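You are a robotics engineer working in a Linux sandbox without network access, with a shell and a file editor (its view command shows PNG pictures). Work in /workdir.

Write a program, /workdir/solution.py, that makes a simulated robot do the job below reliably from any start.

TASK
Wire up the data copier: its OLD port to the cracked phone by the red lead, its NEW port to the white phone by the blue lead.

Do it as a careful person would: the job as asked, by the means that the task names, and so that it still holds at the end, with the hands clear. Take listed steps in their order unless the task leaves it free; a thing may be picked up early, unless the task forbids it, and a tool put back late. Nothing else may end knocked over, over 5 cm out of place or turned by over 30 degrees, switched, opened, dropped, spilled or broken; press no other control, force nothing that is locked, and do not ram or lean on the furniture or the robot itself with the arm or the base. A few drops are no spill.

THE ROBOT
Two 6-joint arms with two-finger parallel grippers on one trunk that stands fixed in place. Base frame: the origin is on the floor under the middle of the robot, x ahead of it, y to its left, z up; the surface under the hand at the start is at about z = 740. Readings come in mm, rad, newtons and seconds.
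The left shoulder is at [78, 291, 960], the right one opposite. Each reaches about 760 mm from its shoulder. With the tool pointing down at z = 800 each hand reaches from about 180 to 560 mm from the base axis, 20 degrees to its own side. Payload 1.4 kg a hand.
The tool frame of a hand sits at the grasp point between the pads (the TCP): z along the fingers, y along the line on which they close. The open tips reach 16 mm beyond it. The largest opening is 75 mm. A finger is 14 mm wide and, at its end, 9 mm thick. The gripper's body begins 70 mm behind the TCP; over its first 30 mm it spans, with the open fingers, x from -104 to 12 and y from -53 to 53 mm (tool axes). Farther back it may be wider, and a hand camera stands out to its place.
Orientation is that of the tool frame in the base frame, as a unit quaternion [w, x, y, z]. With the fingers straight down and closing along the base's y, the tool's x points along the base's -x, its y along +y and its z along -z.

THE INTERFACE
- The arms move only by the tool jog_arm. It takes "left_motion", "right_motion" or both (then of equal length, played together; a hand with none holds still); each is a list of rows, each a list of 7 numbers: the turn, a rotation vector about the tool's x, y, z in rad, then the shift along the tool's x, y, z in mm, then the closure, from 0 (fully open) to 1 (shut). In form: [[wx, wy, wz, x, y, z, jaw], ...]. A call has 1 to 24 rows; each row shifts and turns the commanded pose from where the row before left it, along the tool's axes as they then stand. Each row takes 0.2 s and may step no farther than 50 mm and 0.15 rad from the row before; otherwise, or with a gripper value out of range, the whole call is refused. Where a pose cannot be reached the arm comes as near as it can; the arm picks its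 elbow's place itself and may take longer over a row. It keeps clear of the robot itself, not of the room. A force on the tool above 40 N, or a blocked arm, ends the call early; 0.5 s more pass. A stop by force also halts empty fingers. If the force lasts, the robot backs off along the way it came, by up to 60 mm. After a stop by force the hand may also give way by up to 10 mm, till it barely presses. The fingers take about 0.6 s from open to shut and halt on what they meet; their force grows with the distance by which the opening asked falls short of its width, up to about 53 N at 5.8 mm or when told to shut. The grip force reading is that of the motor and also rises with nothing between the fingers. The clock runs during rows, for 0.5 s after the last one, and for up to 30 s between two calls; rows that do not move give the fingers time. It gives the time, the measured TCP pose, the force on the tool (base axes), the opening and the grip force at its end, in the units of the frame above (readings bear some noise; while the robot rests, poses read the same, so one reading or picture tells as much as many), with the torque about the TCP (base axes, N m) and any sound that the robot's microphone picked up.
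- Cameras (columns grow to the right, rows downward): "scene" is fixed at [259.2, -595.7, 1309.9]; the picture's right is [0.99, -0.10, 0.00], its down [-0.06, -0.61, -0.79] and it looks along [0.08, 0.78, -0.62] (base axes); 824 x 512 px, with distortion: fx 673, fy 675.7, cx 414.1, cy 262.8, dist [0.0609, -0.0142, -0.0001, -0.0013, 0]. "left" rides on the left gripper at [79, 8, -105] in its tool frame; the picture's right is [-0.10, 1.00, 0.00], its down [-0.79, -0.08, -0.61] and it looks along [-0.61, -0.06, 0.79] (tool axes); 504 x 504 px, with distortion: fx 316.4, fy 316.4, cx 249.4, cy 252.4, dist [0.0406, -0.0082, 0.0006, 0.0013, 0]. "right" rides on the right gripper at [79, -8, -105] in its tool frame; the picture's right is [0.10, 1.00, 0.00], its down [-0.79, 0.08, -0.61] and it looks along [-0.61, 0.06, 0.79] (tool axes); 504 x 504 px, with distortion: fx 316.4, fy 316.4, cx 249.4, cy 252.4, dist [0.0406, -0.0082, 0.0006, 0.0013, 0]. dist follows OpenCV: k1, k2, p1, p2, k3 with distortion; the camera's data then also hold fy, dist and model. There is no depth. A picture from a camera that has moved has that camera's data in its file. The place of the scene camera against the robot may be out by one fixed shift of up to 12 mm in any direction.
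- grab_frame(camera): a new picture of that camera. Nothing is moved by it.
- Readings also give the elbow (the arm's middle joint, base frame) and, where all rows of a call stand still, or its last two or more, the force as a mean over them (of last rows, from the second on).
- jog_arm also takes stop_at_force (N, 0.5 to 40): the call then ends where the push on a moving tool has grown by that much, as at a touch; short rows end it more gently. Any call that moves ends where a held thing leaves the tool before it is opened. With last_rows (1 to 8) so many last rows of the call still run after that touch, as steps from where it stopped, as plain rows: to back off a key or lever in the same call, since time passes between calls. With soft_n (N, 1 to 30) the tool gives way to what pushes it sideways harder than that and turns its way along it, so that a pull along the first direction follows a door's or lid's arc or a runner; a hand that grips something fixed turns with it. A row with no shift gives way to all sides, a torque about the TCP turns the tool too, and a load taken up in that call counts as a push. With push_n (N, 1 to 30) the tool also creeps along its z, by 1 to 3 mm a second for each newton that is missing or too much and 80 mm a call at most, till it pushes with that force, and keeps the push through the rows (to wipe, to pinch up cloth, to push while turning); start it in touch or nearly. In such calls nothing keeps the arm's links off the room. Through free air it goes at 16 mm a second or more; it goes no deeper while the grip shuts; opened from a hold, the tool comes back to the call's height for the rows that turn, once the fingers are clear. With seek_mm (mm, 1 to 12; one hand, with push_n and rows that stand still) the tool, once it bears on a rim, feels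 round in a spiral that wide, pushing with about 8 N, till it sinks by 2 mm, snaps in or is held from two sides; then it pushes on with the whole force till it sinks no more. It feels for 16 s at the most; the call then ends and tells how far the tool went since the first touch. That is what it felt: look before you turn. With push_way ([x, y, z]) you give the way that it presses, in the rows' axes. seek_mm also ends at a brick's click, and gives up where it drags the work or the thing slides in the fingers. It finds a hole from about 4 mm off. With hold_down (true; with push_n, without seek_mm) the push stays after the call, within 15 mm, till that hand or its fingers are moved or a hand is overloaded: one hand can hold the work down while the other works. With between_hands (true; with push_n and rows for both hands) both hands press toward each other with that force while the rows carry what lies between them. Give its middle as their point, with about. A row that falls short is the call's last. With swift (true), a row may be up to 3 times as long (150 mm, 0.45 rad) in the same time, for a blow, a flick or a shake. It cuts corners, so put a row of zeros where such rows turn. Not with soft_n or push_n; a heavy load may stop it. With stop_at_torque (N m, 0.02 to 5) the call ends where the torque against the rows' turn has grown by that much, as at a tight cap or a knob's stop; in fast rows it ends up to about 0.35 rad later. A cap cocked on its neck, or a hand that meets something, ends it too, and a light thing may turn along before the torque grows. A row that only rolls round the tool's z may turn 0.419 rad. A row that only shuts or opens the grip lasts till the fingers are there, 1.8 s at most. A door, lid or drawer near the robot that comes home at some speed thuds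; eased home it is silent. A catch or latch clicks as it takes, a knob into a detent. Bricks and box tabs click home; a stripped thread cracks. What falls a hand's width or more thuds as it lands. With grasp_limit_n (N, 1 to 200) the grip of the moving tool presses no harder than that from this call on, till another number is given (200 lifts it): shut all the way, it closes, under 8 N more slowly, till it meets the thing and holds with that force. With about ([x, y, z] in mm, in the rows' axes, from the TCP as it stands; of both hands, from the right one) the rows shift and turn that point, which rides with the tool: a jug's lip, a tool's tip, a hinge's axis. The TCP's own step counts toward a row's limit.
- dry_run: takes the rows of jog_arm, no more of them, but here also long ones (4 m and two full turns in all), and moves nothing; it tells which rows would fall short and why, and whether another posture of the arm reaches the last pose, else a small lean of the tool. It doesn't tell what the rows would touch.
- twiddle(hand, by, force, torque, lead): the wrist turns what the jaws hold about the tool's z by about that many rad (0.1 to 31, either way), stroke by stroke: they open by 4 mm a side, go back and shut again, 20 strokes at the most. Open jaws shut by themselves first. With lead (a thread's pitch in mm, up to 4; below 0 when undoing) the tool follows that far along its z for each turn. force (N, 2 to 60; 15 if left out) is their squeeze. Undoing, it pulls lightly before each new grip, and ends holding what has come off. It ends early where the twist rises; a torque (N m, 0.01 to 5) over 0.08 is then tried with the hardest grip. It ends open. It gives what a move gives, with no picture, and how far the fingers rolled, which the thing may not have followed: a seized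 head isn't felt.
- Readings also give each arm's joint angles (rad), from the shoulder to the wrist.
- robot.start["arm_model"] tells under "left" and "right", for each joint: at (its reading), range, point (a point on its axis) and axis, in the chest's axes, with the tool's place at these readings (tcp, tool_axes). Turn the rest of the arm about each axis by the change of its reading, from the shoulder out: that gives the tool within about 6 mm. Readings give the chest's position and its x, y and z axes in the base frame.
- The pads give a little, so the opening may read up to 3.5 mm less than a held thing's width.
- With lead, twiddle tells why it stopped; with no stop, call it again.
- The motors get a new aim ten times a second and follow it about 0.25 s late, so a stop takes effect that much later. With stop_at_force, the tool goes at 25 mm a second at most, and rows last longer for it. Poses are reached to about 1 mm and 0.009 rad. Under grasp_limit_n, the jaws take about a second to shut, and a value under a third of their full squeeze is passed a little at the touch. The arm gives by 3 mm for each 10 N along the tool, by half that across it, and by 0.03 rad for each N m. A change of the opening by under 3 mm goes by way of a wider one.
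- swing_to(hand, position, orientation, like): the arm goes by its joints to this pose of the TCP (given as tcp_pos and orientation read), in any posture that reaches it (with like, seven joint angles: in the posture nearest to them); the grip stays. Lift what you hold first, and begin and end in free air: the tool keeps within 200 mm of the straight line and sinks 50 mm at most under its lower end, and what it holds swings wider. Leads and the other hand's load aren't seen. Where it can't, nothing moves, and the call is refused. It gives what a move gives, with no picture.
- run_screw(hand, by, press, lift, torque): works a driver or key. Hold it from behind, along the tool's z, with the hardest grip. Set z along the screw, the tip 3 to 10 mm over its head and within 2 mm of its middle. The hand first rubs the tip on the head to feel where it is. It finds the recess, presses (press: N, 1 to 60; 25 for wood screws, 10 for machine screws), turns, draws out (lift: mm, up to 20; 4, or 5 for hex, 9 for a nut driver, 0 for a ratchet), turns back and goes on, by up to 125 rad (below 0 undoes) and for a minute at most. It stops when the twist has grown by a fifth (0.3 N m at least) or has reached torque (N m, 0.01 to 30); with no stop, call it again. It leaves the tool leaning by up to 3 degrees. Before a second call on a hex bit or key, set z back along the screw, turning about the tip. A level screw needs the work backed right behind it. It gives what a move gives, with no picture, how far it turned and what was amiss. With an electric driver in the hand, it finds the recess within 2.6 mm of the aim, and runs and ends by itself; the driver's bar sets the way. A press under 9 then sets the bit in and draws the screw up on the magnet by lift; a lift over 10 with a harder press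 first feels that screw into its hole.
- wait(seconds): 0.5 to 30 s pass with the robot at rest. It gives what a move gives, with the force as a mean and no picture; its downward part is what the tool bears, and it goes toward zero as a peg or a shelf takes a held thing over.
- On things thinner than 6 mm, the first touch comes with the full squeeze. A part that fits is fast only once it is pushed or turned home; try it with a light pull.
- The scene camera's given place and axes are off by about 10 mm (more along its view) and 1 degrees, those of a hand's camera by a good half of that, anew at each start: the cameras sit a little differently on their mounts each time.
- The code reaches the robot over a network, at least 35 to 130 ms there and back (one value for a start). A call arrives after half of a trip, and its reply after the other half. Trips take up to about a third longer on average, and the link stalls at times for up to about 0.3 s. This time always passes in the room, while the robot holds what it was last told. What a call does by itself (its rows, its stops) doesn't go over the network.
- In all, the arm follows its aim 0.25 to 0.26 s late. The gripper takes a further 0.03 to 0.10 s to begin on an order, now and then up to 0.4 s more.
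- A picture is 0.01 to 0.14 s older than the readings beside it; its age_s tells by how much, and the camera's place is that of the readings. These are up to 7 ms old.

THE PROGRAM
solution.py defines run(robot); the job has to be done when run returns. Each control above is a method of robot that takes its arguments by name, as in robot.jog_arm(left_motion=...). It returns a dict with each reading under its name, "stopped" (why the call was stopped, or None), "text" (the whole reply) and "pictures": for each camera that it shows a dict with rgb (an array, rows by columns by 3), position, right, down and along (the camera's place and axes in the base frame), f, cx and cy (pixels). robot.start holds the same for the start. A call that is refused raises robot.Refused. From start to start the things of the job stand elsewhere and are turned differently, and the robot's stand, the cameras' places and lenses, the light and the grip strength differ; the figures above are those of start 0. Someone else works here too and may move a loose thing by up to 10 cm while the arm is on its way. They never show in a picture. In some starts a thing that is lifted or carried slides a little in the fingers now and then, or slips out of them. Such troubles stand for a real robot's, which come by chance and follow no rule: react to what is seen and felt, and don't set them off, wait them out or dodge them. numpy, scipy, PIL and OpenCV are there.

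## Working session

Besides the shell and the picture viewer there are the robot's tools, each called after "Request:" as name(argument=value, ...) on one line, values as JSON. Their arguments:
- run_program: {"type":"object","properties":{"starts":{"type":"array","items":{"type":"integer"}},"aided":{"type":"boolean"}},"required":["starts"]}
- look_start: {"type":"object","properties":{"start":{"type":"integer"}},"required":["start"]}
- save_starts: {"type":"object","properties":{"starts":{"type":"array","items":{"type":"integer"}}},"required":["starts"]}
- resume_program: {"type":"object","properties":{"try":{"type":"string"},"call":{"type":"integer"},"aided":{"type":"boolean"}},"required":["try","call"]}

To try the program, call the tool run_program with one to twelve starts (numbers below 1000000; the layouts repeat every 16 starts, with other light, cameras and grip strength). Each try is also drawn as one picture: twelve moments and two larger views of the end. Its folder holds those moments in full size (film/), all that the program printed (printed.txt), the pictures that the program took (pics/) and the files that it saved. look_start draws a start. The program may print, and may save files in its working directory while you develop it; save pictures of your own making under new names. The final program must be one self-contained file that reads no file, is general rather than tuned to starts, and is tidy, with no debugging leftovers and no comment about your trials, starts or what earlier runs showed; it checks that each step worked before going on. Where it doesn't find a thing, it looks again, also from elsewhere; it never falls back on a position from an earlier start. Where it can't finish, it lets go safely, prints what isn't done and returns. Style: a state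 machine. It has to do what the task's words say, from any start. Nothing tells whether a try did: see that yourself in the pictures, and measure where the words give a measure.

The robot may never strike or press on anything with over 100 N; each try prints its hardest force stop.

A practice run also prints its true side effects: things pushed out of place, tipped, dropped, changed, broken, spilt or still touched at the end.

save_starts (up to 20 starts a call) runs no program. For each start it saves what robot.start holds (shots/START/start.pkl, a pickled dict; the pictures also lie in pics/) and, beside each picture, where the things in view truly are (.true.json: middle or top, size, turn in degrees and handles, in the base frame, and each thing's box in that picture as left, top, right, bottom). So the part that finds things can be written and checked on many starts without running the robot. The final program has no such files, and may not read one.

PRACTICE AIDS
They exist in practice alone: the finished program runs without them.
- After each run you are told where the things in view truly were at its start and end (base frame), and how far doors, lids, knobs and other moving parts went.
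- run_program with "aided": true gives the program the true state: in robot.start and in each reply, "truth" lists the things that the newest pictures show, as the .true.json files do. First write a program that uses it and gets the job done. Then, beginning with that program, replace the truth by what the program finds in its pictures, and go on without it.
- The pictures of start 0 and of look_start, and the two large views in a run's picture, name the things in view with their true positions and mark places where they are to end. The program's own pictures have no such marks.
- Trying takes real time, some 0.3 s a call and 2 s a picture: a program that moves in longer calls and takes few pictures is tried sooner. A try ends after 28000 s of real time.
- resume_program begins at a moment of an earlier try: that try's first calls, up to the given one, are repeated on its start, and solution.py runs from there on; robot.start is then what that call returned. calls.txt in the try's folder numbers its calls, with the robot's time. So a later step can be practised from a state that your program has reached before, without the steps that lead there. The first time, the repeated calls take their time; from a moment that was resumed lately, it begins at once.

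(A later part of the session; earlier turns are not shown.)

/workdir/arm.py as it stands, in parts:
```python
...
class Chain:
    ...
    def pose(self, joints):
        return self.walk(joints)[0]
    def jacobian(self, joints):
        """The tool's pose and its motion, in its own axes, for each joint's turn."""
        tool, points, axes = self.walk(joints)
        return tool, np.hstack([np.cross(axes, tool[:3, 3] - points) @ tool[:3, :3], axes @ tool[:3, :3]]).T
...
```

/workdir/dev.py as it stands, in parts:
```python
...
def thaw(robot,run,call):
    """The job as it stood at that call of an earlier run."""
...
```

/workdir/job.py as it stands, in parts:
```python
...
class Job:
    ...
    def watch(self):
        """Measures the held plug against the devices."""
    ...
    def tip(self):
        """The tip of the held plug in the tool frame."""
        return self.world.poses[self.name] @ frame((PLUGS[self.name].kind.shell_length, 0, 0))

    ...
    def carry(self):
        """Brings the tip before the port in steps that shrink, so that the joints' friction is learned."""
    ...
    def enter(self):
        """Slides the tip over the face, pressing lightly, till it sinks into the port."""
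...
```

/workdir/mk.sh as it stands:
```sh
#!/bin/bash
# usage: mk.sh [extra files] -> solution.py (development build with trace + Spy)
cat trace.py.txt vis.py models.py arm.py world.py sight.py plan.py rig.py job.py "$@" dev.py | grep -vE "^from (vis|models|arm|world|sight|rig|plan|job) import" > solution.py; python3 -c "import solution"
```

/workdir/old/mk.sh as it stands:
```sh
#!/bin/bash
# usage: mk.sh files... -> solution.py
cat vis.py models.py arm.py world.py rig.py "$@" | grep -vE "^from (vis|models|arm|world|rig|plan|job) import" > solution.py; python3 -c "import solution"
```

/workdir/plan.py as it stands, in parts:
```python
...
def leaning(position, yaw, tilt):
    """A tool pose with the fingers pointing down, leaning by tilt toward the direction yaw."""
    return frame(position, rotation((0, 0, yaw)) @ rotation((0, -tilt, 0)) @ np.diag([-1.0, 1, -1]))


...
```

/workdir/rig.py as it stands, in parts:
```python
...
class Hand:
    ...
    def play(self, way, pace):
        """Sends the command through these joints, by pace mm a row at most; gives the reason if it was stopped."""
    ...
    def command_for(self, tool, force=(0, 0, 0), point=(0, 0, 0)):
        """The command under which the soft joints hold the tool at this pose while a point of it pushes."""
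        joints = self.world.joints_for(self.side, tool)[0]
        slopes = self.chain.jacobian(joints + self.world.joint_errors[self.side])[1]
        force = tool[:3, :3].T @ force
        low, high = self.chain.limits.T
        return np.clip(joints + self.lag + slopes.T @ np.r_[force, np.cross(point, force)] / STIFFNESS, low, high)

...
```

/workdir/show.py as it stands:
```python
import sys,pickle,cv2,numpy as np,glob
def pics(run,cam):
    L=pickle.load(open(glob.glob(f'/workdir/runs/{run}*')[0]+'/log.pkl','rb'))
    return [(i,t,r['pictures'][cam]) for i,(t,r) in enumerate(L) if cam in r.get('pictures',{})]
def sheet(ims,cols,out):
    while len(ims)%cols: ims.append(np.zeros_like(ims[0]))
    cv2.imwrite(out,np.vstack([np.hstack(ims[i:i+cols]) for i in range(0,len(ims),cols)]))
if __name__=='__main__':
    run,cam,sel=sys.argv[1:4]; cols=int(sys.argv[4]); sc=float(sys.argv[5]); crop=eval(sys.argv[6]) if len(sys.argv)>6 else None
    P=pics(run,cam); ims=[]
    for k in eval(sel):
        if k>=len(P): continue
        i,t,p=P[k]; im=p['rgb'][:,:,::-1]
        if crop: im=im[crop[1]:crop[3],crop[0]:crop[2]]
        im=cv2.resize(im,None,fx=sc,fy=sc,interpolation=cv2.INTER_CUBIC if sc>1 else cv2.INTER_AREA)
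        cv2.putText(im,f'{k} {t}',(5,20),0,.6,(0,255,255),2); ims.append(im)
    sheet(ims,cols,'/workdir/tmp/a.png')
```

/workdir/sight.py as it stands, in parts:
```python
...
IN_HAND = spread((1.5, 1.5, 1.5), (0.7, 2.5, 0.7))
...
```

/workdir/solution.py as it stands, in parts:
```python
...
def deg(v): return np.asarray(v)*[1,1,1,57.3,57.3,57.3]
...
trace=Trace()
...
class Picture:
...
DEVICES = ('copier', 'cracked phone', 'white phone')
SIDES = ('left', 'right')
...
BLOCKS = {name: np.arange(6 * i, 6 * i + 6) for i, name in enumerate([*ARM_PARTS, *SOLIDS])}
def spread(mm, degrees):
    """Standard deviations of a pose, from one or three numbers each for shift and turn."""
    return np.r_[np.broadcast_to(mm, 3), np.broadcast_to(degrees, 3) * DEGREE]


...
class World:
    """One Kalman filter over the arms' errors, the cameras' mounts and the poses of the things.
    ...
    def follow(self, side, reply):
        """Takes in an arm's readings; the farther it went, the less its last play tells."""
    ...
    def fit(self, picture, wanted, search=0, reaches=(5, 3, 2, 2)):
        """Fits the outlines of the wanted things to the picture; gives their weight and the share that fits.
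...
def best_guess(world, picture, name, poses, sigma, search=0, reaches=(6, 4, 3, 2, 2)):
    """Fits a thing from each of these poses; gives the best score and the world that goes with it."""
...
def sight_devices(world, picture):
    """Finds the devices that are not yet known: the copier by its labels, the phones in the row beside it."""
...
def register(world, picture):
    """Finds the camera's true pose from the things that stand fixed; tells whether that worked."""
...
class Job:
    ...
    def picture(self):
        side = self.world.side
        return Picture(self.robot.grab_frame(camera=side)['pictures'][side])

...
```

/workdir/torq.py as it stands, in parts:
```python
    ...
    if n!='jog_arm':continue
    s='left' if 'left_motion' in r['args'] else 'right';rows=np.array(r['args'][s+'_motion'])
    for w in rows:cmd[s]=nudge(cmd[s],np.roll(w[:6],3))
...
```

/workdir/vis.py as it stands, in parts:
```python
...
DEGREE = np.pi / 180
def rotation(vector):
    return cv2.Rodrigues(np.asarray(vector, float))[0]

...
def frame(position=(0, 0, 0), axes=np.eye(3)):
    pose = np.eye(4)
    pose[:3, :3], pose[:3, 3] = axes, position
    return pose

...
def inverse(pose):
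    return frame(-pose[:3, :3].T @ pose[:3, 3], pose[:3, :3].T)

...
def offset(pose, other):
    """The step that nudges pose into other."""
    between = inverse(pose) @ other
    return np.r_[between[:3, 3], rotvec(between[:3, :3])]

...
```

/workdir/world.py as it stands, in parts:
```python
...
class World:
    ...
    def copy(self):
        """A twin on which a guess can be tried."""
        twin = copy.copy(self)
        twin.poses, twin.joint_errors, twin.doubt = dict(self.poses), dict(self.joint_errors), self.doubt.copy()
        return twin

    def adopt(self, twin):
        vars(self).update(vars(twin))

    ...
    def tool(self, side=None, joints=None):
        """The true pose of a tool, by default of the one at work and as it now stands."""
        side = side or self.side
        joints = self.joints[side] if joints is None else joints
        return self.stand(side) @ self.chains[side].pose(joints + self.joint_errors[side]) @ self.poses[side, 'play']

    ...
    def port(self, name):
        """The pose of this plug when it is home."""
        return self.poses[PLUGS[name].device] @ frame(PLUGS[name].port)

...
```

Request:
resume_program(try="runs/010_start3", call=33)

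```text
start 3: the program ran to its end; ended at 112 s after 30 calls; force stops 0; side effects: wc red lead a is still touched; picture: runs/011_start3/film.png
truly, at the start (base frame, mm): red data lead middle [463.0, 50.0, 742.0]; wide red plug middle [459.0, -65.0, 744.0], turned -130.0 degrees; small red plug middle [575.0, 37.0, 744.0], turned -148.0 degrees; blue data lead middle [221.0, -202.0, 742.0]; wide blue plug middle [336.0, -191.0, 744.0], turned -136.0 degrees; small blue plug middle [240.0, -313.0, 744.0], turned -118.0 degrees; mailer left inner wall middle [164.0, -338.0, 741.0], turned to 0.0 degrees (shut 90.0, open 0.0); mailer left wall top middle [139.0, -363.0, 741.0], turned to 0.0 degrees (shut 90.0, open 0.0); mailer left outer wall middle [114.0, -388.0, 741.0], turned to -0.0 degrees (shut 90.0, open 0.0); mailer left back ear middle [168.0, -458.0, 741.0], turned to 0.0 degrees (shut 90.0, open 0.0); mailer left lid wing middle [224.0, -527.0, 741.0], turned to 0.0 degrees (shut 90.0, open 0.0)
truly, at the end (base frame, mm): red data lead middle [453.0, 3.0, 755.0]; wide red plug middle [456.0, -128.0, 780.0], turned -135.0 degrees; small red plug middle [573.0, 32.0, 744.0], turned -124.0 degrees; blue data lead middle [221.0, -202.0, 742.0]; wide blue plug middle [336.0, -191.0, 744.0], turned -136.0 degrees; small blue plug middle [240.0, -313.0, 744.0], turned -118.0 degrees; mailer right lid wing middle [67.0, -684.0, 741.0], turned to 0.0 degrees (shut 90.0, open 0.0); mailer right back ear middle [-2.0, -628.0, 741.0], turned to 0.0 degrees (shut 90.0, open 0.0); mailer lid middle [146.0, -606.0, 741.0], turned to -0.0 degrees (shut 90.0, open 0.0); mailer back wall middle [84.0, -544.0, 741.0], turned to -0.0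 degrees (shut 90.0, open 0.0); mailer tuck flap middle [205.0, -665.0, 741.0], turned to -0.0 degrees (shut 90.0, open 0.0); mailer leaflet middle [278.0, -809.0, 873.0], turned -135.0 degrees; mailer right outer wall middle [-72.0, -573.0, 741.0], turned to -0.0 degrees (shut 90.0, open 0.0); mailer right wall top middle [-97.0, -599.0, 741.0], turned to 0.0 degrees (shut 90.0, open 0.0); mailer middle [21.0, -481.0, 741.0], turned -135.0 degrees; mailer right inner wall middle [-122.0, -624.0, 741.0], turned to 0.0 degrees (shut 90.0, open 0.0)
truly, parts that move: mailer left inner wall turns from 90 (shut) to 0 (open) degrees: 0 at the start, 0 to 0 on the way, 0 at the end; mailer left wall top turns from 90 (shut) to 0 (open) degrees: 0 at the start, 0 to 0 on the way, 0 at the end; mailer left outer wall turns from 90 (shut) to 0 (open) degrees: -0 at the start, -0 to -0 on the way, -0 at the end; mailer left back ear turns from 90 (shut) to 0 (open) degrees: 0 at the start, 0 to 0 on the way, 0 at the end; mailer left lid wing turns from 90 (shut) to 0 (open) degrees: 0 at the start, 0 to 0 on the way, 0 at the end; mailer right lid wing turns from 90 (shut) to 0 (open) degrees: 0 at the start, 0 to 0 on the way, 0 at the end; mailer lid turns from 90 (shut) to 0 (open) degrees: -0 at the start, -0 to -0 on the way, -0 at the end; mailer tuck flap turns from 90 (shut) to 0 (open) degrees: -0 at the start, -0 to -0 on the way, -0 at the end
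```

```bash
cd /workdir; cat > exp.sh <<'EOF'
#!/bin/bash
sed 's/^c[0-9]* p[0-9]* *//' runs/$1*/dev.txt | awk '/^\(/{printf "%-18s",$0;next}{print}' | cut -c1-140
EOF
chmod +x exp.sh; ./exp.sh 011
```

```text
(0,)              tip [ 1.7 -1.7 11.1 -0.3  2.1 -0.2] H [-11.6  22.2] 28.0 0.91 0.9 F [-10.  -0.  -0.] [-1. -0.]
(0, 3)            tip [ 1.6 -1.6 11.1  2.3  2.  -0.1] H [-11.5  22.2] 28.0 0.91 0.9 F [-8. -0.  1.] [-0.  0.]
!! row 4 (left hand): the arm was blocked;  
(0, -3)           tip [-5.1 -1.4  7.9 -3.3  4.   0.1] H [-11.5  22.2] 28.3 0.91 0.88 F [-1. -1.  0.] [ 0. -0.]
(0, 6)            tip [ 1.6  3.7 -0.7  5.9  0.7  0.6] H [-11.5  22.1] 27.8 0.92 0.86 F [-3.  2.  3.] [-1. -1.]
(0, -6)           tip [ 2.5  0.7 -0.1 -5.1  0.4  0.1] H [-11.6  22. ] 27.4 0.91 0.88 F [-4. -0. -0.] [-1.  0.]
(10, 0)           tip [ 6.2  0.  -0.2 -0.2  0.1  0.1] H [-11.7  22.1] 27.8 0.91 0.85 F [ 2. -1.  0.] [1. 0.]
(10, 2)           tip [ 6.3  0.1 -0.1  0.9 -0.3  0.2] H [-11.7  22.1] 27.8 0.91 0.86 F [-5.  0. -2.] [ 0. -0.]
(10, -2)          tip [ 6.4  0.1 -0.2 -0.8 -0.4 -0.1] H [-11.6  22.1] 27.9 0.91 0.85 F [ 6. -0.  1.] [2. 0.]
(10, 4)           tip [ 6.2  0.2  0.1  2.1 -0.2 -0. ] H [-11.5  22.2] 27.8 0.91 0.85 F [5. 0. 0.] [ 1. -0.]
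(10, -4)          tip [ 6.3 -0.1  0.1 -2.4 -0.1 -0.2] H [-11.4  22.2] 27.9 0.91 0.85 F [ 7. -1.  1.] [3. 0.]
(15, 0)           tip [ 7.4  0.1  0.1 -0.3 -0.4  0.2] H [-11.4  22.2] 27.9 0.91 0.86 F [ 2. -1.  4.] [2. 1.]
(15, 3)           tip [ 7.4  0.2  0.2  1.  -0.2  0.2] H [-11.3  22.2] 27.9 0.9 0.85 F [-11.  -0.  -2.] [-4. -2.]
(15, -3)          tip [ 7.6 -0.3  0.3 -1.5 -0.2 -0.1] H [-11.2  22.3] 27.9 0.91 0.85 F [-9. -2.  1.] [-2.  2.]
(20, 0)           tip [ 8.1 -0.   0.3 -0.3 -0.4  0.3] H [-11.2  22.3] 28.0 0.91 0.87 F [1. 0. 1.] [0. 0.]
!! row 10 (left hand): the arm was blocked (hand on something outside);  
(25, 0)           tip [ 8.  -0.1  0.3 -0.2 -0.2  0.3] H [-11.2  22.4] 27.9 0.9 0.87 F [-3.  0. -4.] [-1. -0.]
END t 112.2 cpu 16.39
```

```bash
cd /workdir && python3 - <<'EOF'
import pickle
for run in('008_start3','009_start3','009_start9'):
    L=pickle.load(open(f'runs/{run}/log.pkl','rb'));last={}
    print(run)
    for i,(n,r) in enumerate(L):
        for t in r.get('truth',[]):
            if 'plug' in t['name'] and t['centre'][2]>765:
                v={k:x for k,x in t.items() if k not in('name','box','size','boxes')}
                s=str(list(v.values()))
                if s!=last.get(t['name']):print(i,t['name'][:8],s if last else t)
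                last[t['name']]=s
EOF
```

```text
008_start3
22 wide red {'name': 'wide red plug', 'centre': [440.0, -111.0, 785.0], 'size': [17.0, 9.0, 48.0], 'yaw': -134.0, 'tilt': 90, 'foot_top_z': [781.0, 790.0]}
24 wide red [[439.0, -111.0, 778.0], -134.0, 90, [774.0, 783.0]]
25 wide red [[439.0, -111.0, 778.0], -134.0, 90, [773.0, 782.0]]
26 wide red [[442.0, -114.0, 778.0], -135.0, 90, [773.0, 782.0]]
28 wide red [[446.0, -118.0, 779.0], -135.0, 90, [775.0, 784.0]]
30 wide red [[448.0, -121.0, 779.0], -135.0, 90, [774.0, 783.0]]
31 wide red [[449.0, -121.0, 778.0], -135.0, 90, [774.0, 783.0]]
32 wide red [[451.0, -124.0, 779.0], -135.0, 90, [774.0, 784.0]]
34 wide red [[451.0, -124.0, 779.0], -135.0, 90, [774.0, 783.0]]
35 wide red [[451.0, -124.0, 779.0], -135.0, 90, [774.0, 784.0]]
36 wide red [[454.0, -126.0, 779.0], -135.0, 91, [774.0, 784.0]]
38 wide red [[455.0, -127.0, 779.0], -135.0, 89, [775.0, 784.0]]
39 wide red [[455.0, -127.0, 780.0], -135.0, 88, [775.0, 785.0]]
41 wide red [[455.0, -127.0, 780.0], -135.0, 89, [775.0, 785.0]]
42 wide red [[455.0, -127.0, 780.0], -135.0, 88, [775.0, 785.0]]
44 wide red [[455.0, -127.0, 780.0], -135.0, 89, [775.0, 785.0]]
45 wide red [[455.0, -127.0, 779.0], -135.0, 89, [774.0, 784.0]]
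47 wide red [[451.0, -123.0, 785.0], -135.0, 88, [779.0, 790.0]]
48 wide red [[453.0, -125.0, 780.0], -135.0, 87, [774.0, 786.0]]
009_start3
24 wide red {'name': 'wide red plug', 'centre': [440.0, -112.0, 789.0], 'size': [17.0, 9.0, 48.0], 'yaw': -135.0, 'tilt': 93, 'foot_top_z': [783.0, 795.0]}
26 wide red [[438.0, -111.0, 781.0], -135.0, 90, [776.0, 785.0]]
28 wide red [[441.0, -114.0, 779.0], -135.0, 90, [775.0, 784.0]]
30 wide red [[445.0, -119.0, 779.0], -135.0, 90, [774.0, 784.0]]
32 wide red [[447.0, -120.0, 778.0], -135.0, 89, [773.0, 782.0]]
34 wide red [[452.0, -124.0, 779.0], -135.0, 90, [774.0, 784.0]]
36 wide red [[454.0, -126.0, 779.0], -135.0, 90, [774.0, 784.0]]
38 wide red [[454.0, -126.0, 780.0], -135.0, 88, [774.0, 785.0]]
40 wide red [[454.0, -126.0, 780.0], -135.0, 87, [774.0, 786.0]]
42 wide red [[454.0, -126.0, 780.0], -135.0, 88, [774.0, 785.0]]
56 wide red [[454.0, -126.0, 780.0], -135.0, 87, [774.0, 786.0]]
58 wide red [[454.0, -126.0, 780.0], -135.0, 88, [775.0, 786.0]]
60 wide red [[454.0, -126.0, 780.0], -135.0, 88, [774.0, 785.0]]
62 wide red [[454.0, -126.0, 780.0], -135.0, 88, [774.0, 786.0]]
64 wide red [[454.0, -126.0, 780.0], -135.0, 87, [774.0, 786.0]]
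009_start9
22 wide red {'name': 'wide red plug', 'centre': [474.0, -70.0, 778.0], 'size': [17.0, 9.0, 48.0], 'yaw': -134.0, 'tilt': 89, 'foot_top_z': [773.0, 783.0]}
24 wide red [[475.0, -73.0, 776.0], -134.0, 90, [772.0, 781.0]]
25 wide red [[475.0, -73.0, 776.0], -134.0, 90, [771.0, 781.0]]
26 wide red [[478.0, -78.0, 778.0], -134.0, 90, [773.0, 783.0]]
28 wide red [[481.0, -82.0, 780.0], -135.0, 90, [775.0, 784.0]]
30 wide red [[482.0, -84.0, 776.0], -135.0, 91, [771.0, 781.0]]
32 wide red [[486.0, -89.0, 778.0], -135.0, 92, [773.0, 784.0]]
34 wide red [[487.0, -89.0, 779.0], -135.0, 90, [774.0, 784.0]]
36 wide red [[487.0, -89.0, 779.0], -135.0, 90, [775.0, 784.0]]
40 wide red [[487.0, -89.0, 779.0], -135.0, 90, [774.0, 784.0]]
42 wide red [[489.0, -90.0, 779.0], -135.0, 91, [774.0, 784.0]]
44 wide red [[491.0, -93.0, 779.0], -134.0, 89, [774.0, 784.0]]
46 wide red [[491.0, -93.0, 779.0], -135.0, 89, [775.0, 784.0]]
48 wide red [[491.0, -93.0, 779.0], -135.0, 89, [774.0, 784.0]]
50 wide red [[491.0, -93.0, 779.0], -135.0, 89, [775.0, 784.0]]
52 wide red [[491.0, -93.0, 779.0], -135.0, 89, [774.0, 784.0]]
67 wide red [[491.0, -93.0, 779.0], -134.0, 89, [774.0, 784.0]]
69 small re [[590.0, 34.0, 791.0], -134.0, 89, [787.0, 796.0]]
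71 small re [[587.0, 30.0, 774.0], -135.0, 88, [769.0, 778.0]]
73 small re [[587.0, 27.0, 773.0], -135.0, 89, [769.0, 778.0]]
75 wide red [[491.0, -93.0, 779.0], -134.0, 90, [774.0, 784.0]]
75 small re [[591.0, 25.0, 775.0], -135.0, 89, [770.0, 779.0]]
77 small re [[594.0, 23.0, 773.0], -135.0, 88, [768.0, 777.0]]
79 small re [[598.0, 19.0, 775.0], -135.0, 89, [770.0, 779.0]]
81 small re [[598.0, 19.0, 774.0], -135.0, 89, [770.0, 779.0]]
83 small re [[598.0, 19.0, 775.0], -134.0, 89, [770.0, 779.0]]
87 small re [[598.0, 19.0, 775.0], -134.0, 88, [770.0, 779.0]]
89 small re [[598.0, 18.0, 774.0], -134.0, 89, [770.0, 779.0]]
93 small re [[598.0, 17.0, 774.0], -134.0, 89, [770.0, 779.0]]
95 small re [[599.0, 16.0, 775.0], -134.0, 87, [770.0, 780.0]]
97 small re [[601.0, 14.0, 774.0], -135.0, 88, [770.0, 779.0]]
99 small re [[601.0, 14.0, 775.0], -135.0, 87, [770.0, 780.0]]
101 small re [[601.0, 14.0, 774.0], -135.0, 89, [770.0, 779.0]]
122 wide blu [[428.0, -122.0, 789.0], -135.0, 90, [785.0, 794.0]]
124 wide blu [[428.0, -121.0, 781.0], -135.0, 90, [776.0, 786.0]]
126 wide blu [[432.0, -121.0, 773.0], -134.0, 91, [768.0, 778.0]]
128 wide blu [[438.0, -129.0, 780.0], -135.0, 91, [775.0, 785.0]]
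130 wide blu [[438.0, -129.0, 777.0], -135.0, 91, [772.0, 782.0]]
132 wide blu [[443.0, -134.0, 778.0], -135.0, 93, [772.0, 784.0]]
134 wide blu [[444.0, -136.0, 778.0], -135.0, 92, [773.0, 784.0]]
136 wide blu [[444.0, -136.0, 779.0], -135.0, 89, [774.0, 784.0]]
140 wide blu [[444.0, -136.0, 779.0], -135.0, 90, [774.0, 784.0]]
142 wide blu [[445.0, -136.0, 779.0], -135.0, 90, [774.0, 784.0]]
144 wide blu [[444.0, -136.0, 780.0], -135.0, 88, [774.0, 785.0]]
146 wide blu [[445.0, -136.0, 780.0], -135.0, 89, [774.0, 785.0]]
148 wide blu [[445.0, -136.0, 779.0], -135.0, 89, [774.0, 784.0]]
152 wide blu [[445.0, -136.0, 780.0], -135.0, 89, [774.0, 785.0]]
154 wide blu [[445.0, -136.0, 779.0], -135.0, 89, [774.0, 785.0]]
156 wide blu [[445.0, -136.0, 780.0], -135.0, 88, [774.0, 785.0]]
158 wide blu [[445.0, -136.0, 780.0], -135.0, 89, [775.0, 785.0]]
160 wide blu [[445.0, -136.0, 780.0], -135.0, 89, [774.0, 785.0]]
162 wide blu [[445.0, -137.0, 780.0], -135.0, 89, [775.0, 785.0]]
164 wide blu [[446.0, -137.0, 780.0], -135.0, 88, [774.0, 785.0]]
```

```bash
cd /workdir && cat > x1.py <<'EOF'
def run(robot):
    self,_=thaw(robot,'010',19)
    self.carry();self.enter()
    hand=self.hand;w=self.world;R=w.port(self.name)[:3,:3]
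    def cmd(F,r=0,p=0,y=0): return hand.command_for(w.port(self.name)@frame((6,0,0),rotation(np.array([r,p,y])*DEGREE))@inverse(self.tip()),R@(F,0,0),self.tip()[:3,3])
    hand.play([cmd(0)],30);self.watch()
    ref=w.copy()
    for F in (10,15,20,25,30):
        for f in (F,0):
            hand.play([cmd(f)],49)
            r=robot.last;T,J=hand.chain.jacobian(hand.joints)
            tau=-J.T@np.r_[T[:3,:3].T@r['left_contact_force'],T[:3,:3].T@r['left_ft_torque']*1000]/1000
            trace((f,),'read',deg(offset(w.port(self.name),ref.tool('left',hand.joints)@self.tip()))[[0,1,2,4]],'e',((hand.command-hand.joints)*1000).round()[1:4],tau[1:4])
            twin=w.copy();self.watch();w.adopt(twin)
EOF
./mk.sh x1.py
```

```text
(no output)
```

Request:
resume_program(try="runs/010_start3", call=19)

```text
start 3: the program ran to its end; ended at 88 s after 36 calls; force stops 0; side effects: wc red lead a is still touched; picture: runs/012_start3/film.png
truly, at the start (base frame, mm): red data lead middle [463.0, 50.0, 742.0]; wide red plug middle [459.0, -65.0, 744.0], turned -130.0 degrees; small red plug middle [575.0, 37.0, 744.0], turned -148.0 degrees; blue data lead middle [221.0, -202.0, 742.0]; wide blue plug middle [336.0, -191.0, 744.0], turned -136.0 degrees; small blue plug middle [240.0, -313.0, 744.0], turned -118.0 degrees; mailer left inner wall middle [164.0, -338.0, 741.0], turned to 0.0 degrees (shut 90.0, open 0.0); mailer left wall top middle [139.0, -363.0, 741.0], turned to 0.0 degrees (shut 90.0, open 0.0); mailer left outer wall middle [114.0, -388.0, 741.0], turned to -0.0 degrees (shut 90.0, open 0.0); mailer left back ear middle [168.0, -458.0, 741.0], turned to 0.0 degrees (shut 90.0, open 0.0); mailer left lid wing middle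 [224.0, -527.0, 741.0], turned to 0.0 degrees (shut 90.0, open 0.0)
truly, at the end (base frame, mm): red data lead middle [454.0, 4.0, 755.0]; wide red plug middle [455.0, -127.0, 780.0], turned -135.0 degrees; small red plug middle [573.0, 33.0, 744.0], turned -127.0 degrees; blue data lead middle [221.0, -202.0, 742.0]; wide blue plug middle [336.0, -191.0, 744.0], turned -136.0 degrees; small blue plug middle [240.0, -313.0, 744.0], turned -118.0 degrees; mailer right lid wing middle [67.0, -684.0, 741.0], turned to 0.0 degrees (shut 90.0, open 0.0); mailer right back ear middle [-2.0, -628.0, 741.0], turned to 0.0 degrees (shut 90.0, open 0.0); mailer lid middle [146.0, -606.0, 741.0], turned to -0.0 degrees (shut 90.0, open 0.0); mailer back wall middle [84.0, -544.0, 741.0], turned to -0.0 degrees (shut 90.0, open 0.0); mailer tuck flap middle [205.0, -665.0, 741.0], turned to -0.0 degrees (shut 90.0, open 0.0); mailer leaflet middle [278.0, -809.0, 873.0], turned -135.0 degrees; mailer right outer wall middle [-72.0, -573.0, 741.0], turned to -0.0 degrees (shut 90.0, open 0.0); mailer right wall top middle [-97.0, -599.0, 741.0], turned to 0.0 degrees (shut 90.0, open 0.0); mailer middle [21.0, -481.0, 741.0], turned -135.0 degrees; mailer right inner wall middle [-122.0, -624.0, 741.0], turned to 0.0 degrees (shut 90.0, open 0.0)
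truly, parts that move: mailer left inner wall turns from 90 (shut) to 0 (open) degrees: 0 at the start, 0 to 0 on the way, 0 at the end; mailer left wall top turns from 90 (shut) to 0 (open) degrees: 0 at the start, 0 to 0 on the way, 0 at the end; mailer left outer wall turns from 90 (shut) to 0 (open) degrees: -0 at the start, -0 to -0 on the way, -0 at the end; mailer left back ear turns from 90 (shut) to 0 (open) degrees: 0 at the start, 0 to 0 on the way, 0 at the end; mailer left lid wing turns from 90 (shut) to 0 (open) degrees: 0 at the start, 0 to 0 on the way, 0 at the end; mailer right lid wing turns from 90 (shut) to 0 (open) degrees: 0 at the start, 0 to 0 on the way, 0 at the end; mailer lid turns from 90 (shut) to 0 (open) degrees: -0 at the start, -0 to -0 on the way, -0 at the end; mailer tuck flap turns from 90 (shut) to 0 (open) degrees: -0 at the start, -0 to -0 on the way, -0 at the end
```

```bash
cd /workdir; sed -n '/STATE/,$p;' runs/012*/dev.txt >/dev/null; sed 's/^c[0-9]* p[0-9]* *//' runs/012*/dev.txt | cut -c1-140
```

```text
travel left (1, np.float64(4.0)) err [-5.6  2.1 -7.   0.1  0.  -0.2]
tip [-14.8   3.9  18.2  -0.1   0.5   0.4] H [-11.6  22.3] 28.4 0.93 0.9 F [-2.  0.  0.] [-1. -0.]
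tip [-17.6   0.2  -1.9  -0.2  -0.1   0.1] H [-11.5  22.2] 28.0 0.91 0.91 F [-0. -0. -0.] [-0.  0.]
tip [-9.6 -0.7  2.6  0.1 -0.4  0.1] H [-11.5  22.2] 28.1 0.91 0.8 F [-8. -0.  1.] [-2.  0.]
tip [-7.7 -0.9  0.4  0.2  0.1 -0.1] H [-11.5  22.2] 28.2 0.92 0.8 F [-7.  0. -0.] [-2. -0.]
tip [-2.7 -1.4  1.1  0.1  0.2 -0.2] H [-11.6  22.2] 28.3 0.92 0.8 F [-9.  1.  0.] [-2.  0.]
tip [ 3.5 -0.7  0.2 -0.1 -0.2 -0.1] H [-11.3  22.4] 28.8 0.92 0.87 F [-6. -0.  1.] [-1.  0.]
tip [ 5.  -0.4  0.4 -0.3 -1.7 -0. ] H [-11.2  22.3] 28.0 0.91 0.85 F [-18.   0.  -1.] [-2. -1.]
tip [ 5.  -0.4  0.3 -0.1  0.2 -0.2] H [-11.2  22.3] 28.1 0.92 0.85 F [-9. -0. -1.] [-2. -0.]
(10,) read [ 9.   0.8  2.9 -0.6] e [ -18.  -34. -222.] [-3.5 -5.3 -4.2]
tip [ 6.2 -0.5  0.2 -0.2 -0.2 -0.1] H [-11.2  22.3] 28.0 0.92 0.86 F [-18.  -1.  -1.] [-2.  0.]
(0,) read [ 6.5 -2.9  1.4 -0.4] e [ 12. -15.  10.] [ 0.8 -0.6 -1. ]
tip [ 6.1 -0.4  0.3 -0.2 -0.4 -0.1] H [-11.2  22.3] 28.0 0.91 0.86 F [-6. -0.  3.] [-1.  0.]
!! row 4 (left hand): the arm was blocked (hand on something outside);  
(15,) read [ 8.8 -0.7  1.9 -0.8] e [0. 0. 0.] [-2.8 -1.5 -0.3]
tip [ 8.3 -0.4  0.4 -0.1 -0.7  0.1] H [-11.2  22.3] 28.0 0.91 0.86 F [ 1. -0. -5.] [ 1. -0.]
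(0,) read [ 8.9  0.6  1.9 -0.9] e [  7. -14.  23.] [-1.6 -1.2 -0.5]
tip [ 8.3 -0.4  0.3 -0.2 -0.9  0.1] H [-11.2  22.3] 28.0 0.9 0.86 F [-1. -1. -2.] [-1.  0.]
!! row 5 (left hand): the arm was blocked (hand on something outside);  
(20,) read [ 8.3  0.2  1.3 -0.1] e [0. 0. 0.] [-2.8 -2.3 -1.2]
tip [ 8.2 -0.4  0.3 -0.2 -0.2  0. ] H [-11.1  22.3] 28.0 0.9 0.87 F [-3. -2. -4.] [-0.  1.]
(0,) read [ 9.  -2.9  1.4 -0.8] e [ 2. -4. 15.] [-1.1 -1.8 -1.4]
tip [ 8.3 -0.4  0.3 -0.1 -0.6 -0. ] H [-11.1  22.3] 28.0 0.91 0.86 F [-6.  0. -0.] [-2. -0.]
!! row 6 (left hand): the arm was blocked (hand on something outside);  
(25,) read [ 8.9 -0.4  1.8 -0.9] e [0. 0. 0.] [-1.8 -1.5 -0.9]
tip [ 8.3 -0.4  0.4 -0.  -0.8 -0. ] H [-11.1  22.3] 28.1 0.91 0.87 F [-2.  0. -2.] [ 1. -0.]
(0,) read [ 9.  -0.4  2.5 -1. ] e [  9. -15.  23.] [-0.7 -0.   0.3]
tip [ 8.4 -0.4  0.4 -0.  -0.8 -0. ] H [-11.1  22.3] 28.1 0.9 0.87 F [ 2. -0. -2.] [1. 0.]
!! row 7 (left hand): the arm was blocked (hand on something outside);  snap
(30,) read [ 8.5 -0.9  3.2 -0.8] e [0. 0. 0.] [-3.2 -3.4 -2.2]
tip [ 7.2 -0.4  0.5 -0.1 -0.5 -0.1] H [-10.9  22.4] 28.1 0.91 0.86 F [-8. -0. -3.] [-2.  0.]
(0,) read [ 8.3  0.6  2.2 -0.8] e [  9. -15.  20.] [-0.6 -0.8 -0.6]
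tip [ 7.2 -0.4  0.4 -0.1 -0.5 -0. ] H [-10.9  22.4] 28.2 0.91 0.86 F [-2. -0. -0.] [-0. -0.]
END t 87.4 cpu 17.71
```

```bash
cd /workdir && python3 show.py 009_start9 left "[26,27,48,49,50,57]" 3 1
```

```text
(no output)
```

View /workdir/tmp/a.png

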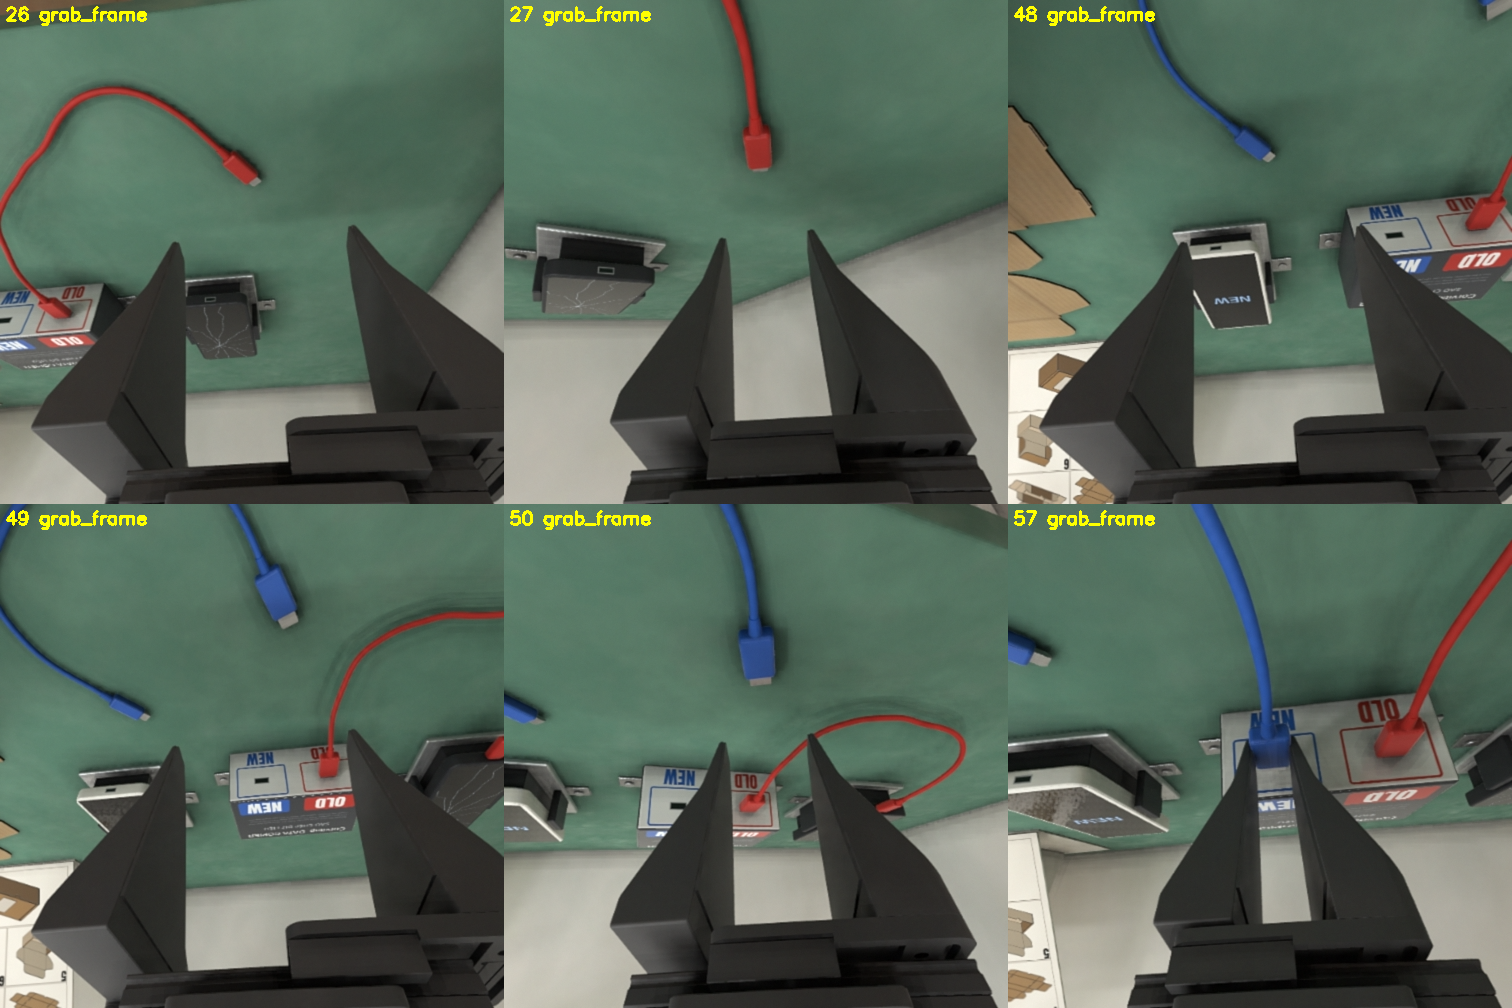

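```bash
cd /workdir && cat > off.py <<'EOF'
import glob,sys
from solution import *
def replay(run,upto=None):
    """Yields (picture index, world, picture) with the camera registered, for a logged run."""
    L=pickle.load(open(glob.glob(f'/workdir/runs/{run}*')[0]+'/log.pkl','rb'));st=L[0][1];w=World(st);k=0
    for s in SIDES:w.side=s;w.fit(Picture(st['pictures'][s]),['hand'],15)
    for n,r in L[1:]:
        if n=='jog_arm':w.follow('left' if 'left_motion' in r['args'] else 'right',r)
        if n=='grab_frame':
            k+=1;s=r['args']['camera']
            if s=='scene':continue
            w.side=s;p=Picture(r['pictures'][s]);register(w,p)
            if not all(d in w.poses for d in DEVICES):sight_devices(w,p)
            yield k,w,p
if __name__=='__main__':
  for k,w,p in replay('009_start9'):
    if k>=26:
      for n in('wide red plug','small red plug'):
        sc,t=best_guess(w,p,n,[w.port(n)@frame((-2,0,0))],spread((3,.3,.3),1),0,(4,3,2,2))
        if sc>.6 and k in(26,27,48,49,50,51,53,56,57,58,60,65):print(k,n,round(sc,2),deg(offset(w.port(n),t.poses[n])),np.sqrt(t.doubt[BLOCKS[n][0],BLOCKS[n][0]]).round(2))
    if k>65:break
EOF
python3 off.py 2>&1 | tail -20; python3 show.py 009_start9 left "[49,57]" 2 4 "(280,170,460,300)"
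```

```text
copier 0.0
copier 0.8400412796697626
cracked phone 0.8885754583921016 [ -0.  185.1  -0.   -0.   -0.   -0. ]
white phone 0.9141630901287554 [  -0.2 -185.1   -0.     0.    -0.    -0.3]
26 wide red plug 0.89 [-2.2 -0.2  0.2  0.1  0.7  0.5] 0.72
48 wide red plug 0.91 [-1.6 -0.  -0.  -0.1 -0.2  0.3] 0.45
49 wide red plug 0.88 [-1.5 -0.1 -0.  -0.  -0.   0.5] 0.95
49 small red plug 0.82 [ 0.4  0.1  0.2 -0.   0.4 -0.3] 0.69
50 wide red plug 0.91 [-0.6 -0.   0.   0.   0.2  0.3] 1.07
50 small red plug 0.87 [ 0.2  0.1  0.3  0.   0.9 -0.2] 1.69
51 wide red plug 0.91 [-0.8  0.   0.1  0.1  0.3  0.2] 1.2
51 small red plug 0.77 [-0.9  0.   0.2  0.   0.9 -0.2] 2.46
53 wide red plug 0.91 [-1.3  0.1  0.2  0.   0.5  0.2] 1.35
56 wide red plug 0.81 [ 0.4 -0.   0.1  0.   0.5  0.1] 1.81
56 small red plug 0.89 [-0.1  0.1  0.5 -0.   1.3 -0.2] 1.16
57 wide red plug 0.94 [-1.4 -0.  -0.   0.  -0.1  0.5] 0.64
58 wide red plug 0.94 [-1.4  0.   0.  -0.1 -0.2  0.5] 0.72
60 wide red plug 0.94 [-1.3  0.   0.   0.  -0.1  0.3] 0.64
65 wide red plug 0.95 [-1.4  0.  -0.  -0.1  0.   0.4] 0.53
```

View /workdir/tmp/a.png

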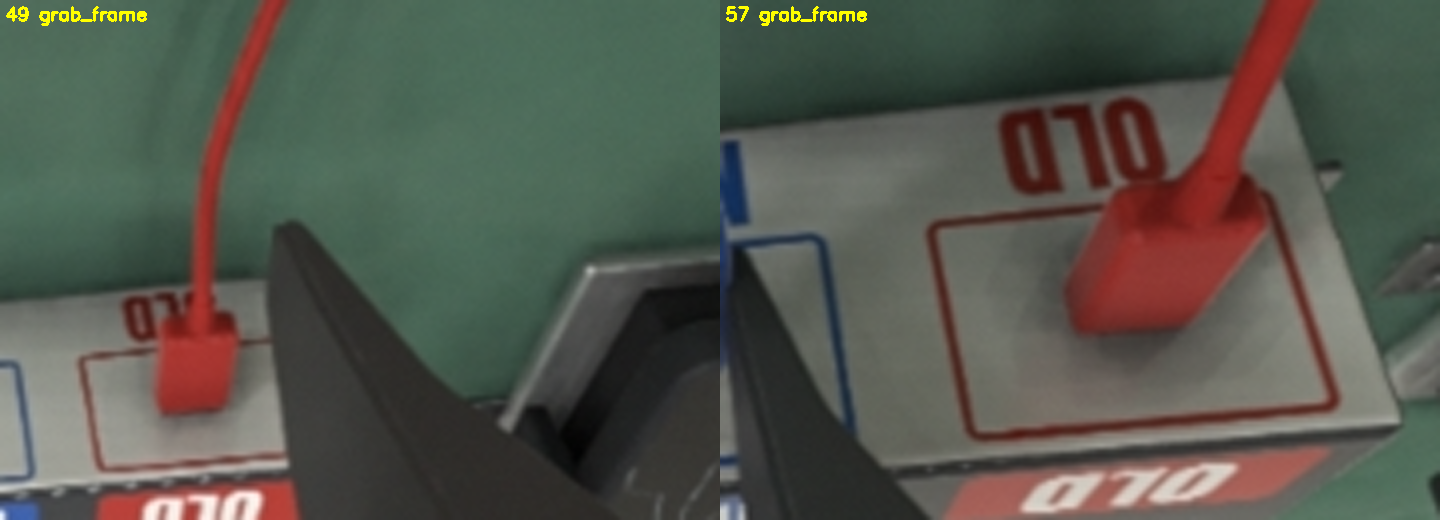

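```bash
cd /workdir && cat > t15.py <<'EOF'
from off import *
n='wide red plug'
for k,w,p in replay('006'):
    if k in(13,14,20,26,29,30,31,32,33,34,35,36,37,38,40):
        t=w.copy();t.held=n;H=inverse(leaning((-20.5,0,12.9),0,28*DEGREE))
        out=''
        if k>25:
            sc,u=best_guess(w,p,n,[w.port(n)@frame((x,0,0)) for x in(-7,-4,-1)],spread((3,.3,.15),(1,2,1)),0,(4,3,2,2));out=f'inport {sc:.2f} {deg(offset(w.port(n),u.poses[n]))+[10,0,0,0,0,0]}'
        sc,u=best_guess(t,p,n,[H],IN_HAND,0,(4,3,2,2))
        print(k,round(sc,2),deg(offset(w.port(n),u.pose(n)@frame((10,0,0)))),u.poses[n][:3,3],out)
EOF
python3 t15.py 2>&1 | tail -15
python3 - <<'EOF'
import sys;sys.path.insert(0,'/workdir')
from show import *
ims=[]
for run,k in(('006',33),('006',34),('006',37),('009_start9',22),('009_start9',24),('012',-6),('012',-1)):
    im=pics(run,'left')[k][2]['rgb'][190:290,205:305,::-1];im=cv2.resize(im,None,fx=2.2,fy=2.2,interpolation=cv2.INTER_CUBIC);cv2.putText(im,f'{run[:3]} {k}',(5,20),0,.6,(0,255,255),2);ims.append(im)
sheet(ims,7,'/workdir/tmp/a.png')
EOF
```

```text
13 0.89 [  2.2 -10.4  -1.   -0.2  -0.7  -0.4] [-11.9  -2.1  20.8] 
14 0.89 [  2.1 -10.4  -0.8  -0.2  -0.7  -0.4] [-11.9  -2.1  20.8] 
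20 0.45 [ 2.6 -5.9  0.3  0.2 -0.9 -0.6] [-12.   -0.7  21. ] 
26 0.42 [ 3.5  1.6 -0.7 -0.  -1.5 -1. ] [-12.4   0.3  20.8] inport 0.79 [ 1.1  0.  -0.   0.  -0.8 -0.1]
29 0.46 [ 5.   1.2 -0.8 -0.4 -0.3 -0.9] [-12.3  -0.3  20.7] inport 0.86 [ 3.1  0.1 -0.  -0.  -0.6 -0.2]
30 0.46 [ 6.3  1.2 -0.8 -0.4  1.  -0.9] [-12.4  -0.5  20.7] inport 0.76 [ 5.1  0.1  0.  -0.  -0.3 -0.3]
31 0.48 [ 7.4  1.3 -0.8 -0.3  1.1 -1. ] [-12.3  -0.5  20.7] inport 0.76 [ 6.3  0.1 -0.  -0.  -0.5 -0.4]
32 0.44 [ 6.7  1.4 -0.9 -0.3  1.5 -1. ] [-12.4  -0.4  20.7] inport 0.76 [ 5.6  0.1  0.  -0.  -0.3 -0.3]
33 0.44 [10.1  1.9 -0.9 -0.2  1.1 -0.9] [-12.2  -0.   20.9] inport 0.71 [ 8.8  0.   0.  -0.  -0.4 -0.1]
34 0.46 [11.6  1.5 -0.8  0.2  0.7 -0.9] [-12.   -0.5  21. ] inport 0.75 [10.3 -0.   0.   0.  -0.6 -0.2]
35 0.52 [11.7  1.5 -0.8  0.2  0.5 -0.8] [-12.   -0.5  21. ] inport 0.71 [10.3  0.   0.   0.  -0.6 -0.2]
36 0.52 [11.6  1.6 -0.8  0.1  1.1 -0.6] [-12.   -0.5  21. ] inport 0.71 [10.4 -0.   0.   0.1 -0.3 -0.1]
37 0.52 [11.6  1.5 -0.7  0.1 -0.2 -0.7] [-12.   -0.5  21. ] inport 0.75 [10.4  0.  -0.  -0.  -0.5 -0.2]
38 0.52 [11.6  1.5 -0.9  0.1  1.  -0.8] [-12.   -0.5  21. ] inport 0.71 [10.3 -0.   0.  -0.  -0.5 -0.2]
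40 0.52 [11.6  1.6 -0.9  0.2  1.3 -0.6] [-12.   -0.5  21. ] inport 0.75 [10.3 -0.   0.   0.  -0.4 -0.1]
```

View /workdir/tmp/a.png

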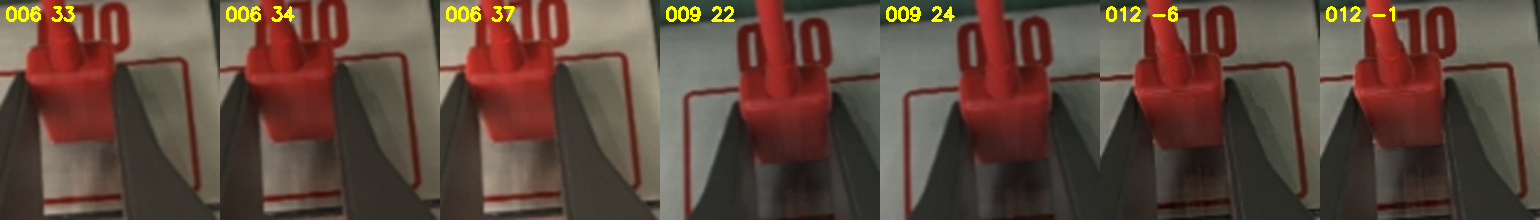

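```bash
cd /workdir && python3 - <<'EOF'
import pickle,numpy as np
L=pickle.load(open(f'runs/006_start0/log.pkl','rb'));last=None;o=[]
for i,(n,r) in enumerate(L):
    for t in r.get('truth',[]):
        if t['name']=='wide red plug' and t['centre'][2]>765 and n=='grab_frame':
            c=t['centre'];o.append(f"{i}:{(c[0]-c[1])*.7071:.1f}/{(c[0]+c[1])*.7071:.1f}/{c[2]:.0f}/{t['tilt']}")
print(' '.join(o))
for run,nm in(('009_start9','wide red plug'),('009_start9','wide blue plug'),('009_start9','small red plug'),('008_start3','wide red plug')):
  L=pickle.load(open(f'runs/{run}/log.pkl','rb'));o=[]
  for i,(n,r) in enumerate(L):
    for t in r.get('truth',[]):
        if t['name']==nm and t['centre'][2]>765 and n=='grab_frame':
            c=t['centre'];s=f"{(c[0]-c[1])*.7071:.1f}/{(c[0]+c[1])*.7071:.1f}"
            if s!=last:o.append(f"{i}:{s}")
            last=s
  print(run,nm,' '.join(o))
lay=pickle.load(open('tmp/layouts2.pkl','rb'))
print([(s,round((lay[s]['O'][0]-lay[s]['O'][1])*.7071,1),round((lay[s]['O'][0]+lay[s]['O'][1])*.7071,1)) for s in range(16)])
EOF
```

```text
13:255.3/297.7/768/89 15:330.2/273.6/778/90 17:344.4/273.6/776/90 19:348.6/272.2/777/90 21:350.7/271.5/777/90 23:353.5/271.5/778/90 25:356.4/271.5/779/91 27:356.4/271.5/778/91 29:356.4/271.5/778/91 31:347.9/271.5/776/89 33:345.8/272.2/775/88 35:345.8/272.2/775/88 37:342.9/273.6/775/88 39:356.4/274.4/779/91 41:355.7/275.1/780/91 43:355.7/275.1/779/91 45:355.7/275.1/779/91 47:356.4/281.4/778/93 49:356.4/281.4/778/93 51:356.4/281.4/778/93 53:356.4/281.4/778/92 55:356.4/281.4/778/92 57:357.8/281.4/779/91 59:358.5/282.1/779/91 61:359.9/282.1/779/90 63:361.3/282.1/779/90 65:359.9/282.1/779/89 67:362.7/282.1/779/89 69:365.6/282.1/779/89 71:365.6/282.1/779/89 73:365.6/282.1/779/89 75:365.6/282.1/779/90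 77:364.9/282.8/779/89 79:364.9/282.8/779/89 81:364.9/282.8/780/88 82:364.9/282.8/780/88
009_start9 wide red plug 23:384.7/285.7 25:387.5/284.3 27:393.1/282.8 29:398.1/282.1 31:400.2/281.4 33:406.6/280.7 35:407.3/281.4 43:409.4/282.1 45:412.9/281.4
009_start9 wide blue plug 123:388.9/216.4 125:388.2/217.1 127:391.0/219.9 129:400.9/218.5 133:408.0/218.5 135:410.1/217.8 143:410.8/218.5 145:410.1/217.8 147:410.8/218.5 163:411.5/217.8 165:412.2/218.5
009_start9 small red plug 70:393.1/441.2 72:393.9/436.3 74:396.0/434.2 76:400.2/435.6 78:403.8/436.3 80:409.4/436.3 90:410.1/435.6 94:410.8/434.9 96:412.2/434.9 98:415.1/434.9
008_start3 wide red plug 23:389.6/232.6 25:388.9/231.9 27:393.1/231.9 29:398.8/231.9 31:403.0/231.9 33:406.6/231.2 37:410.1/231.9 40:411.5/231.9 49:408.7/231.9
[(0, np.float64(379.1), np.float64(250.6)), (1, np.float64(429.3), np.float64(199.9)), (2, np.float64(379.8), np.float64(199.3)), (3, np.float64(428.4), np.float64(199.2)), (4, np.float64(379.1), np.float64(199.3)), (5, np.float64(379.3), np.float64(200.7)), (6, np.float64(428.8), np.float64(99.1)), (7, np.float64(478.5), np.float64(200.3)), (8, np.float64(379.1), np.float64(149.6)), (9, np.float64(429.5), np.float64(249.3)), (10, np.float64(378.8), np.float64(299.4)), (11, np.float64(378.6), np.float64(299.9)), (12, np.float64(379.3), np.float64(249.9)), (13, np.float64(378.8), np.float64(200.1)), (14, np.float64(381.8), np.float64(299.2)), (15, np.float64(379.7), np.float64(199.0))]
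```

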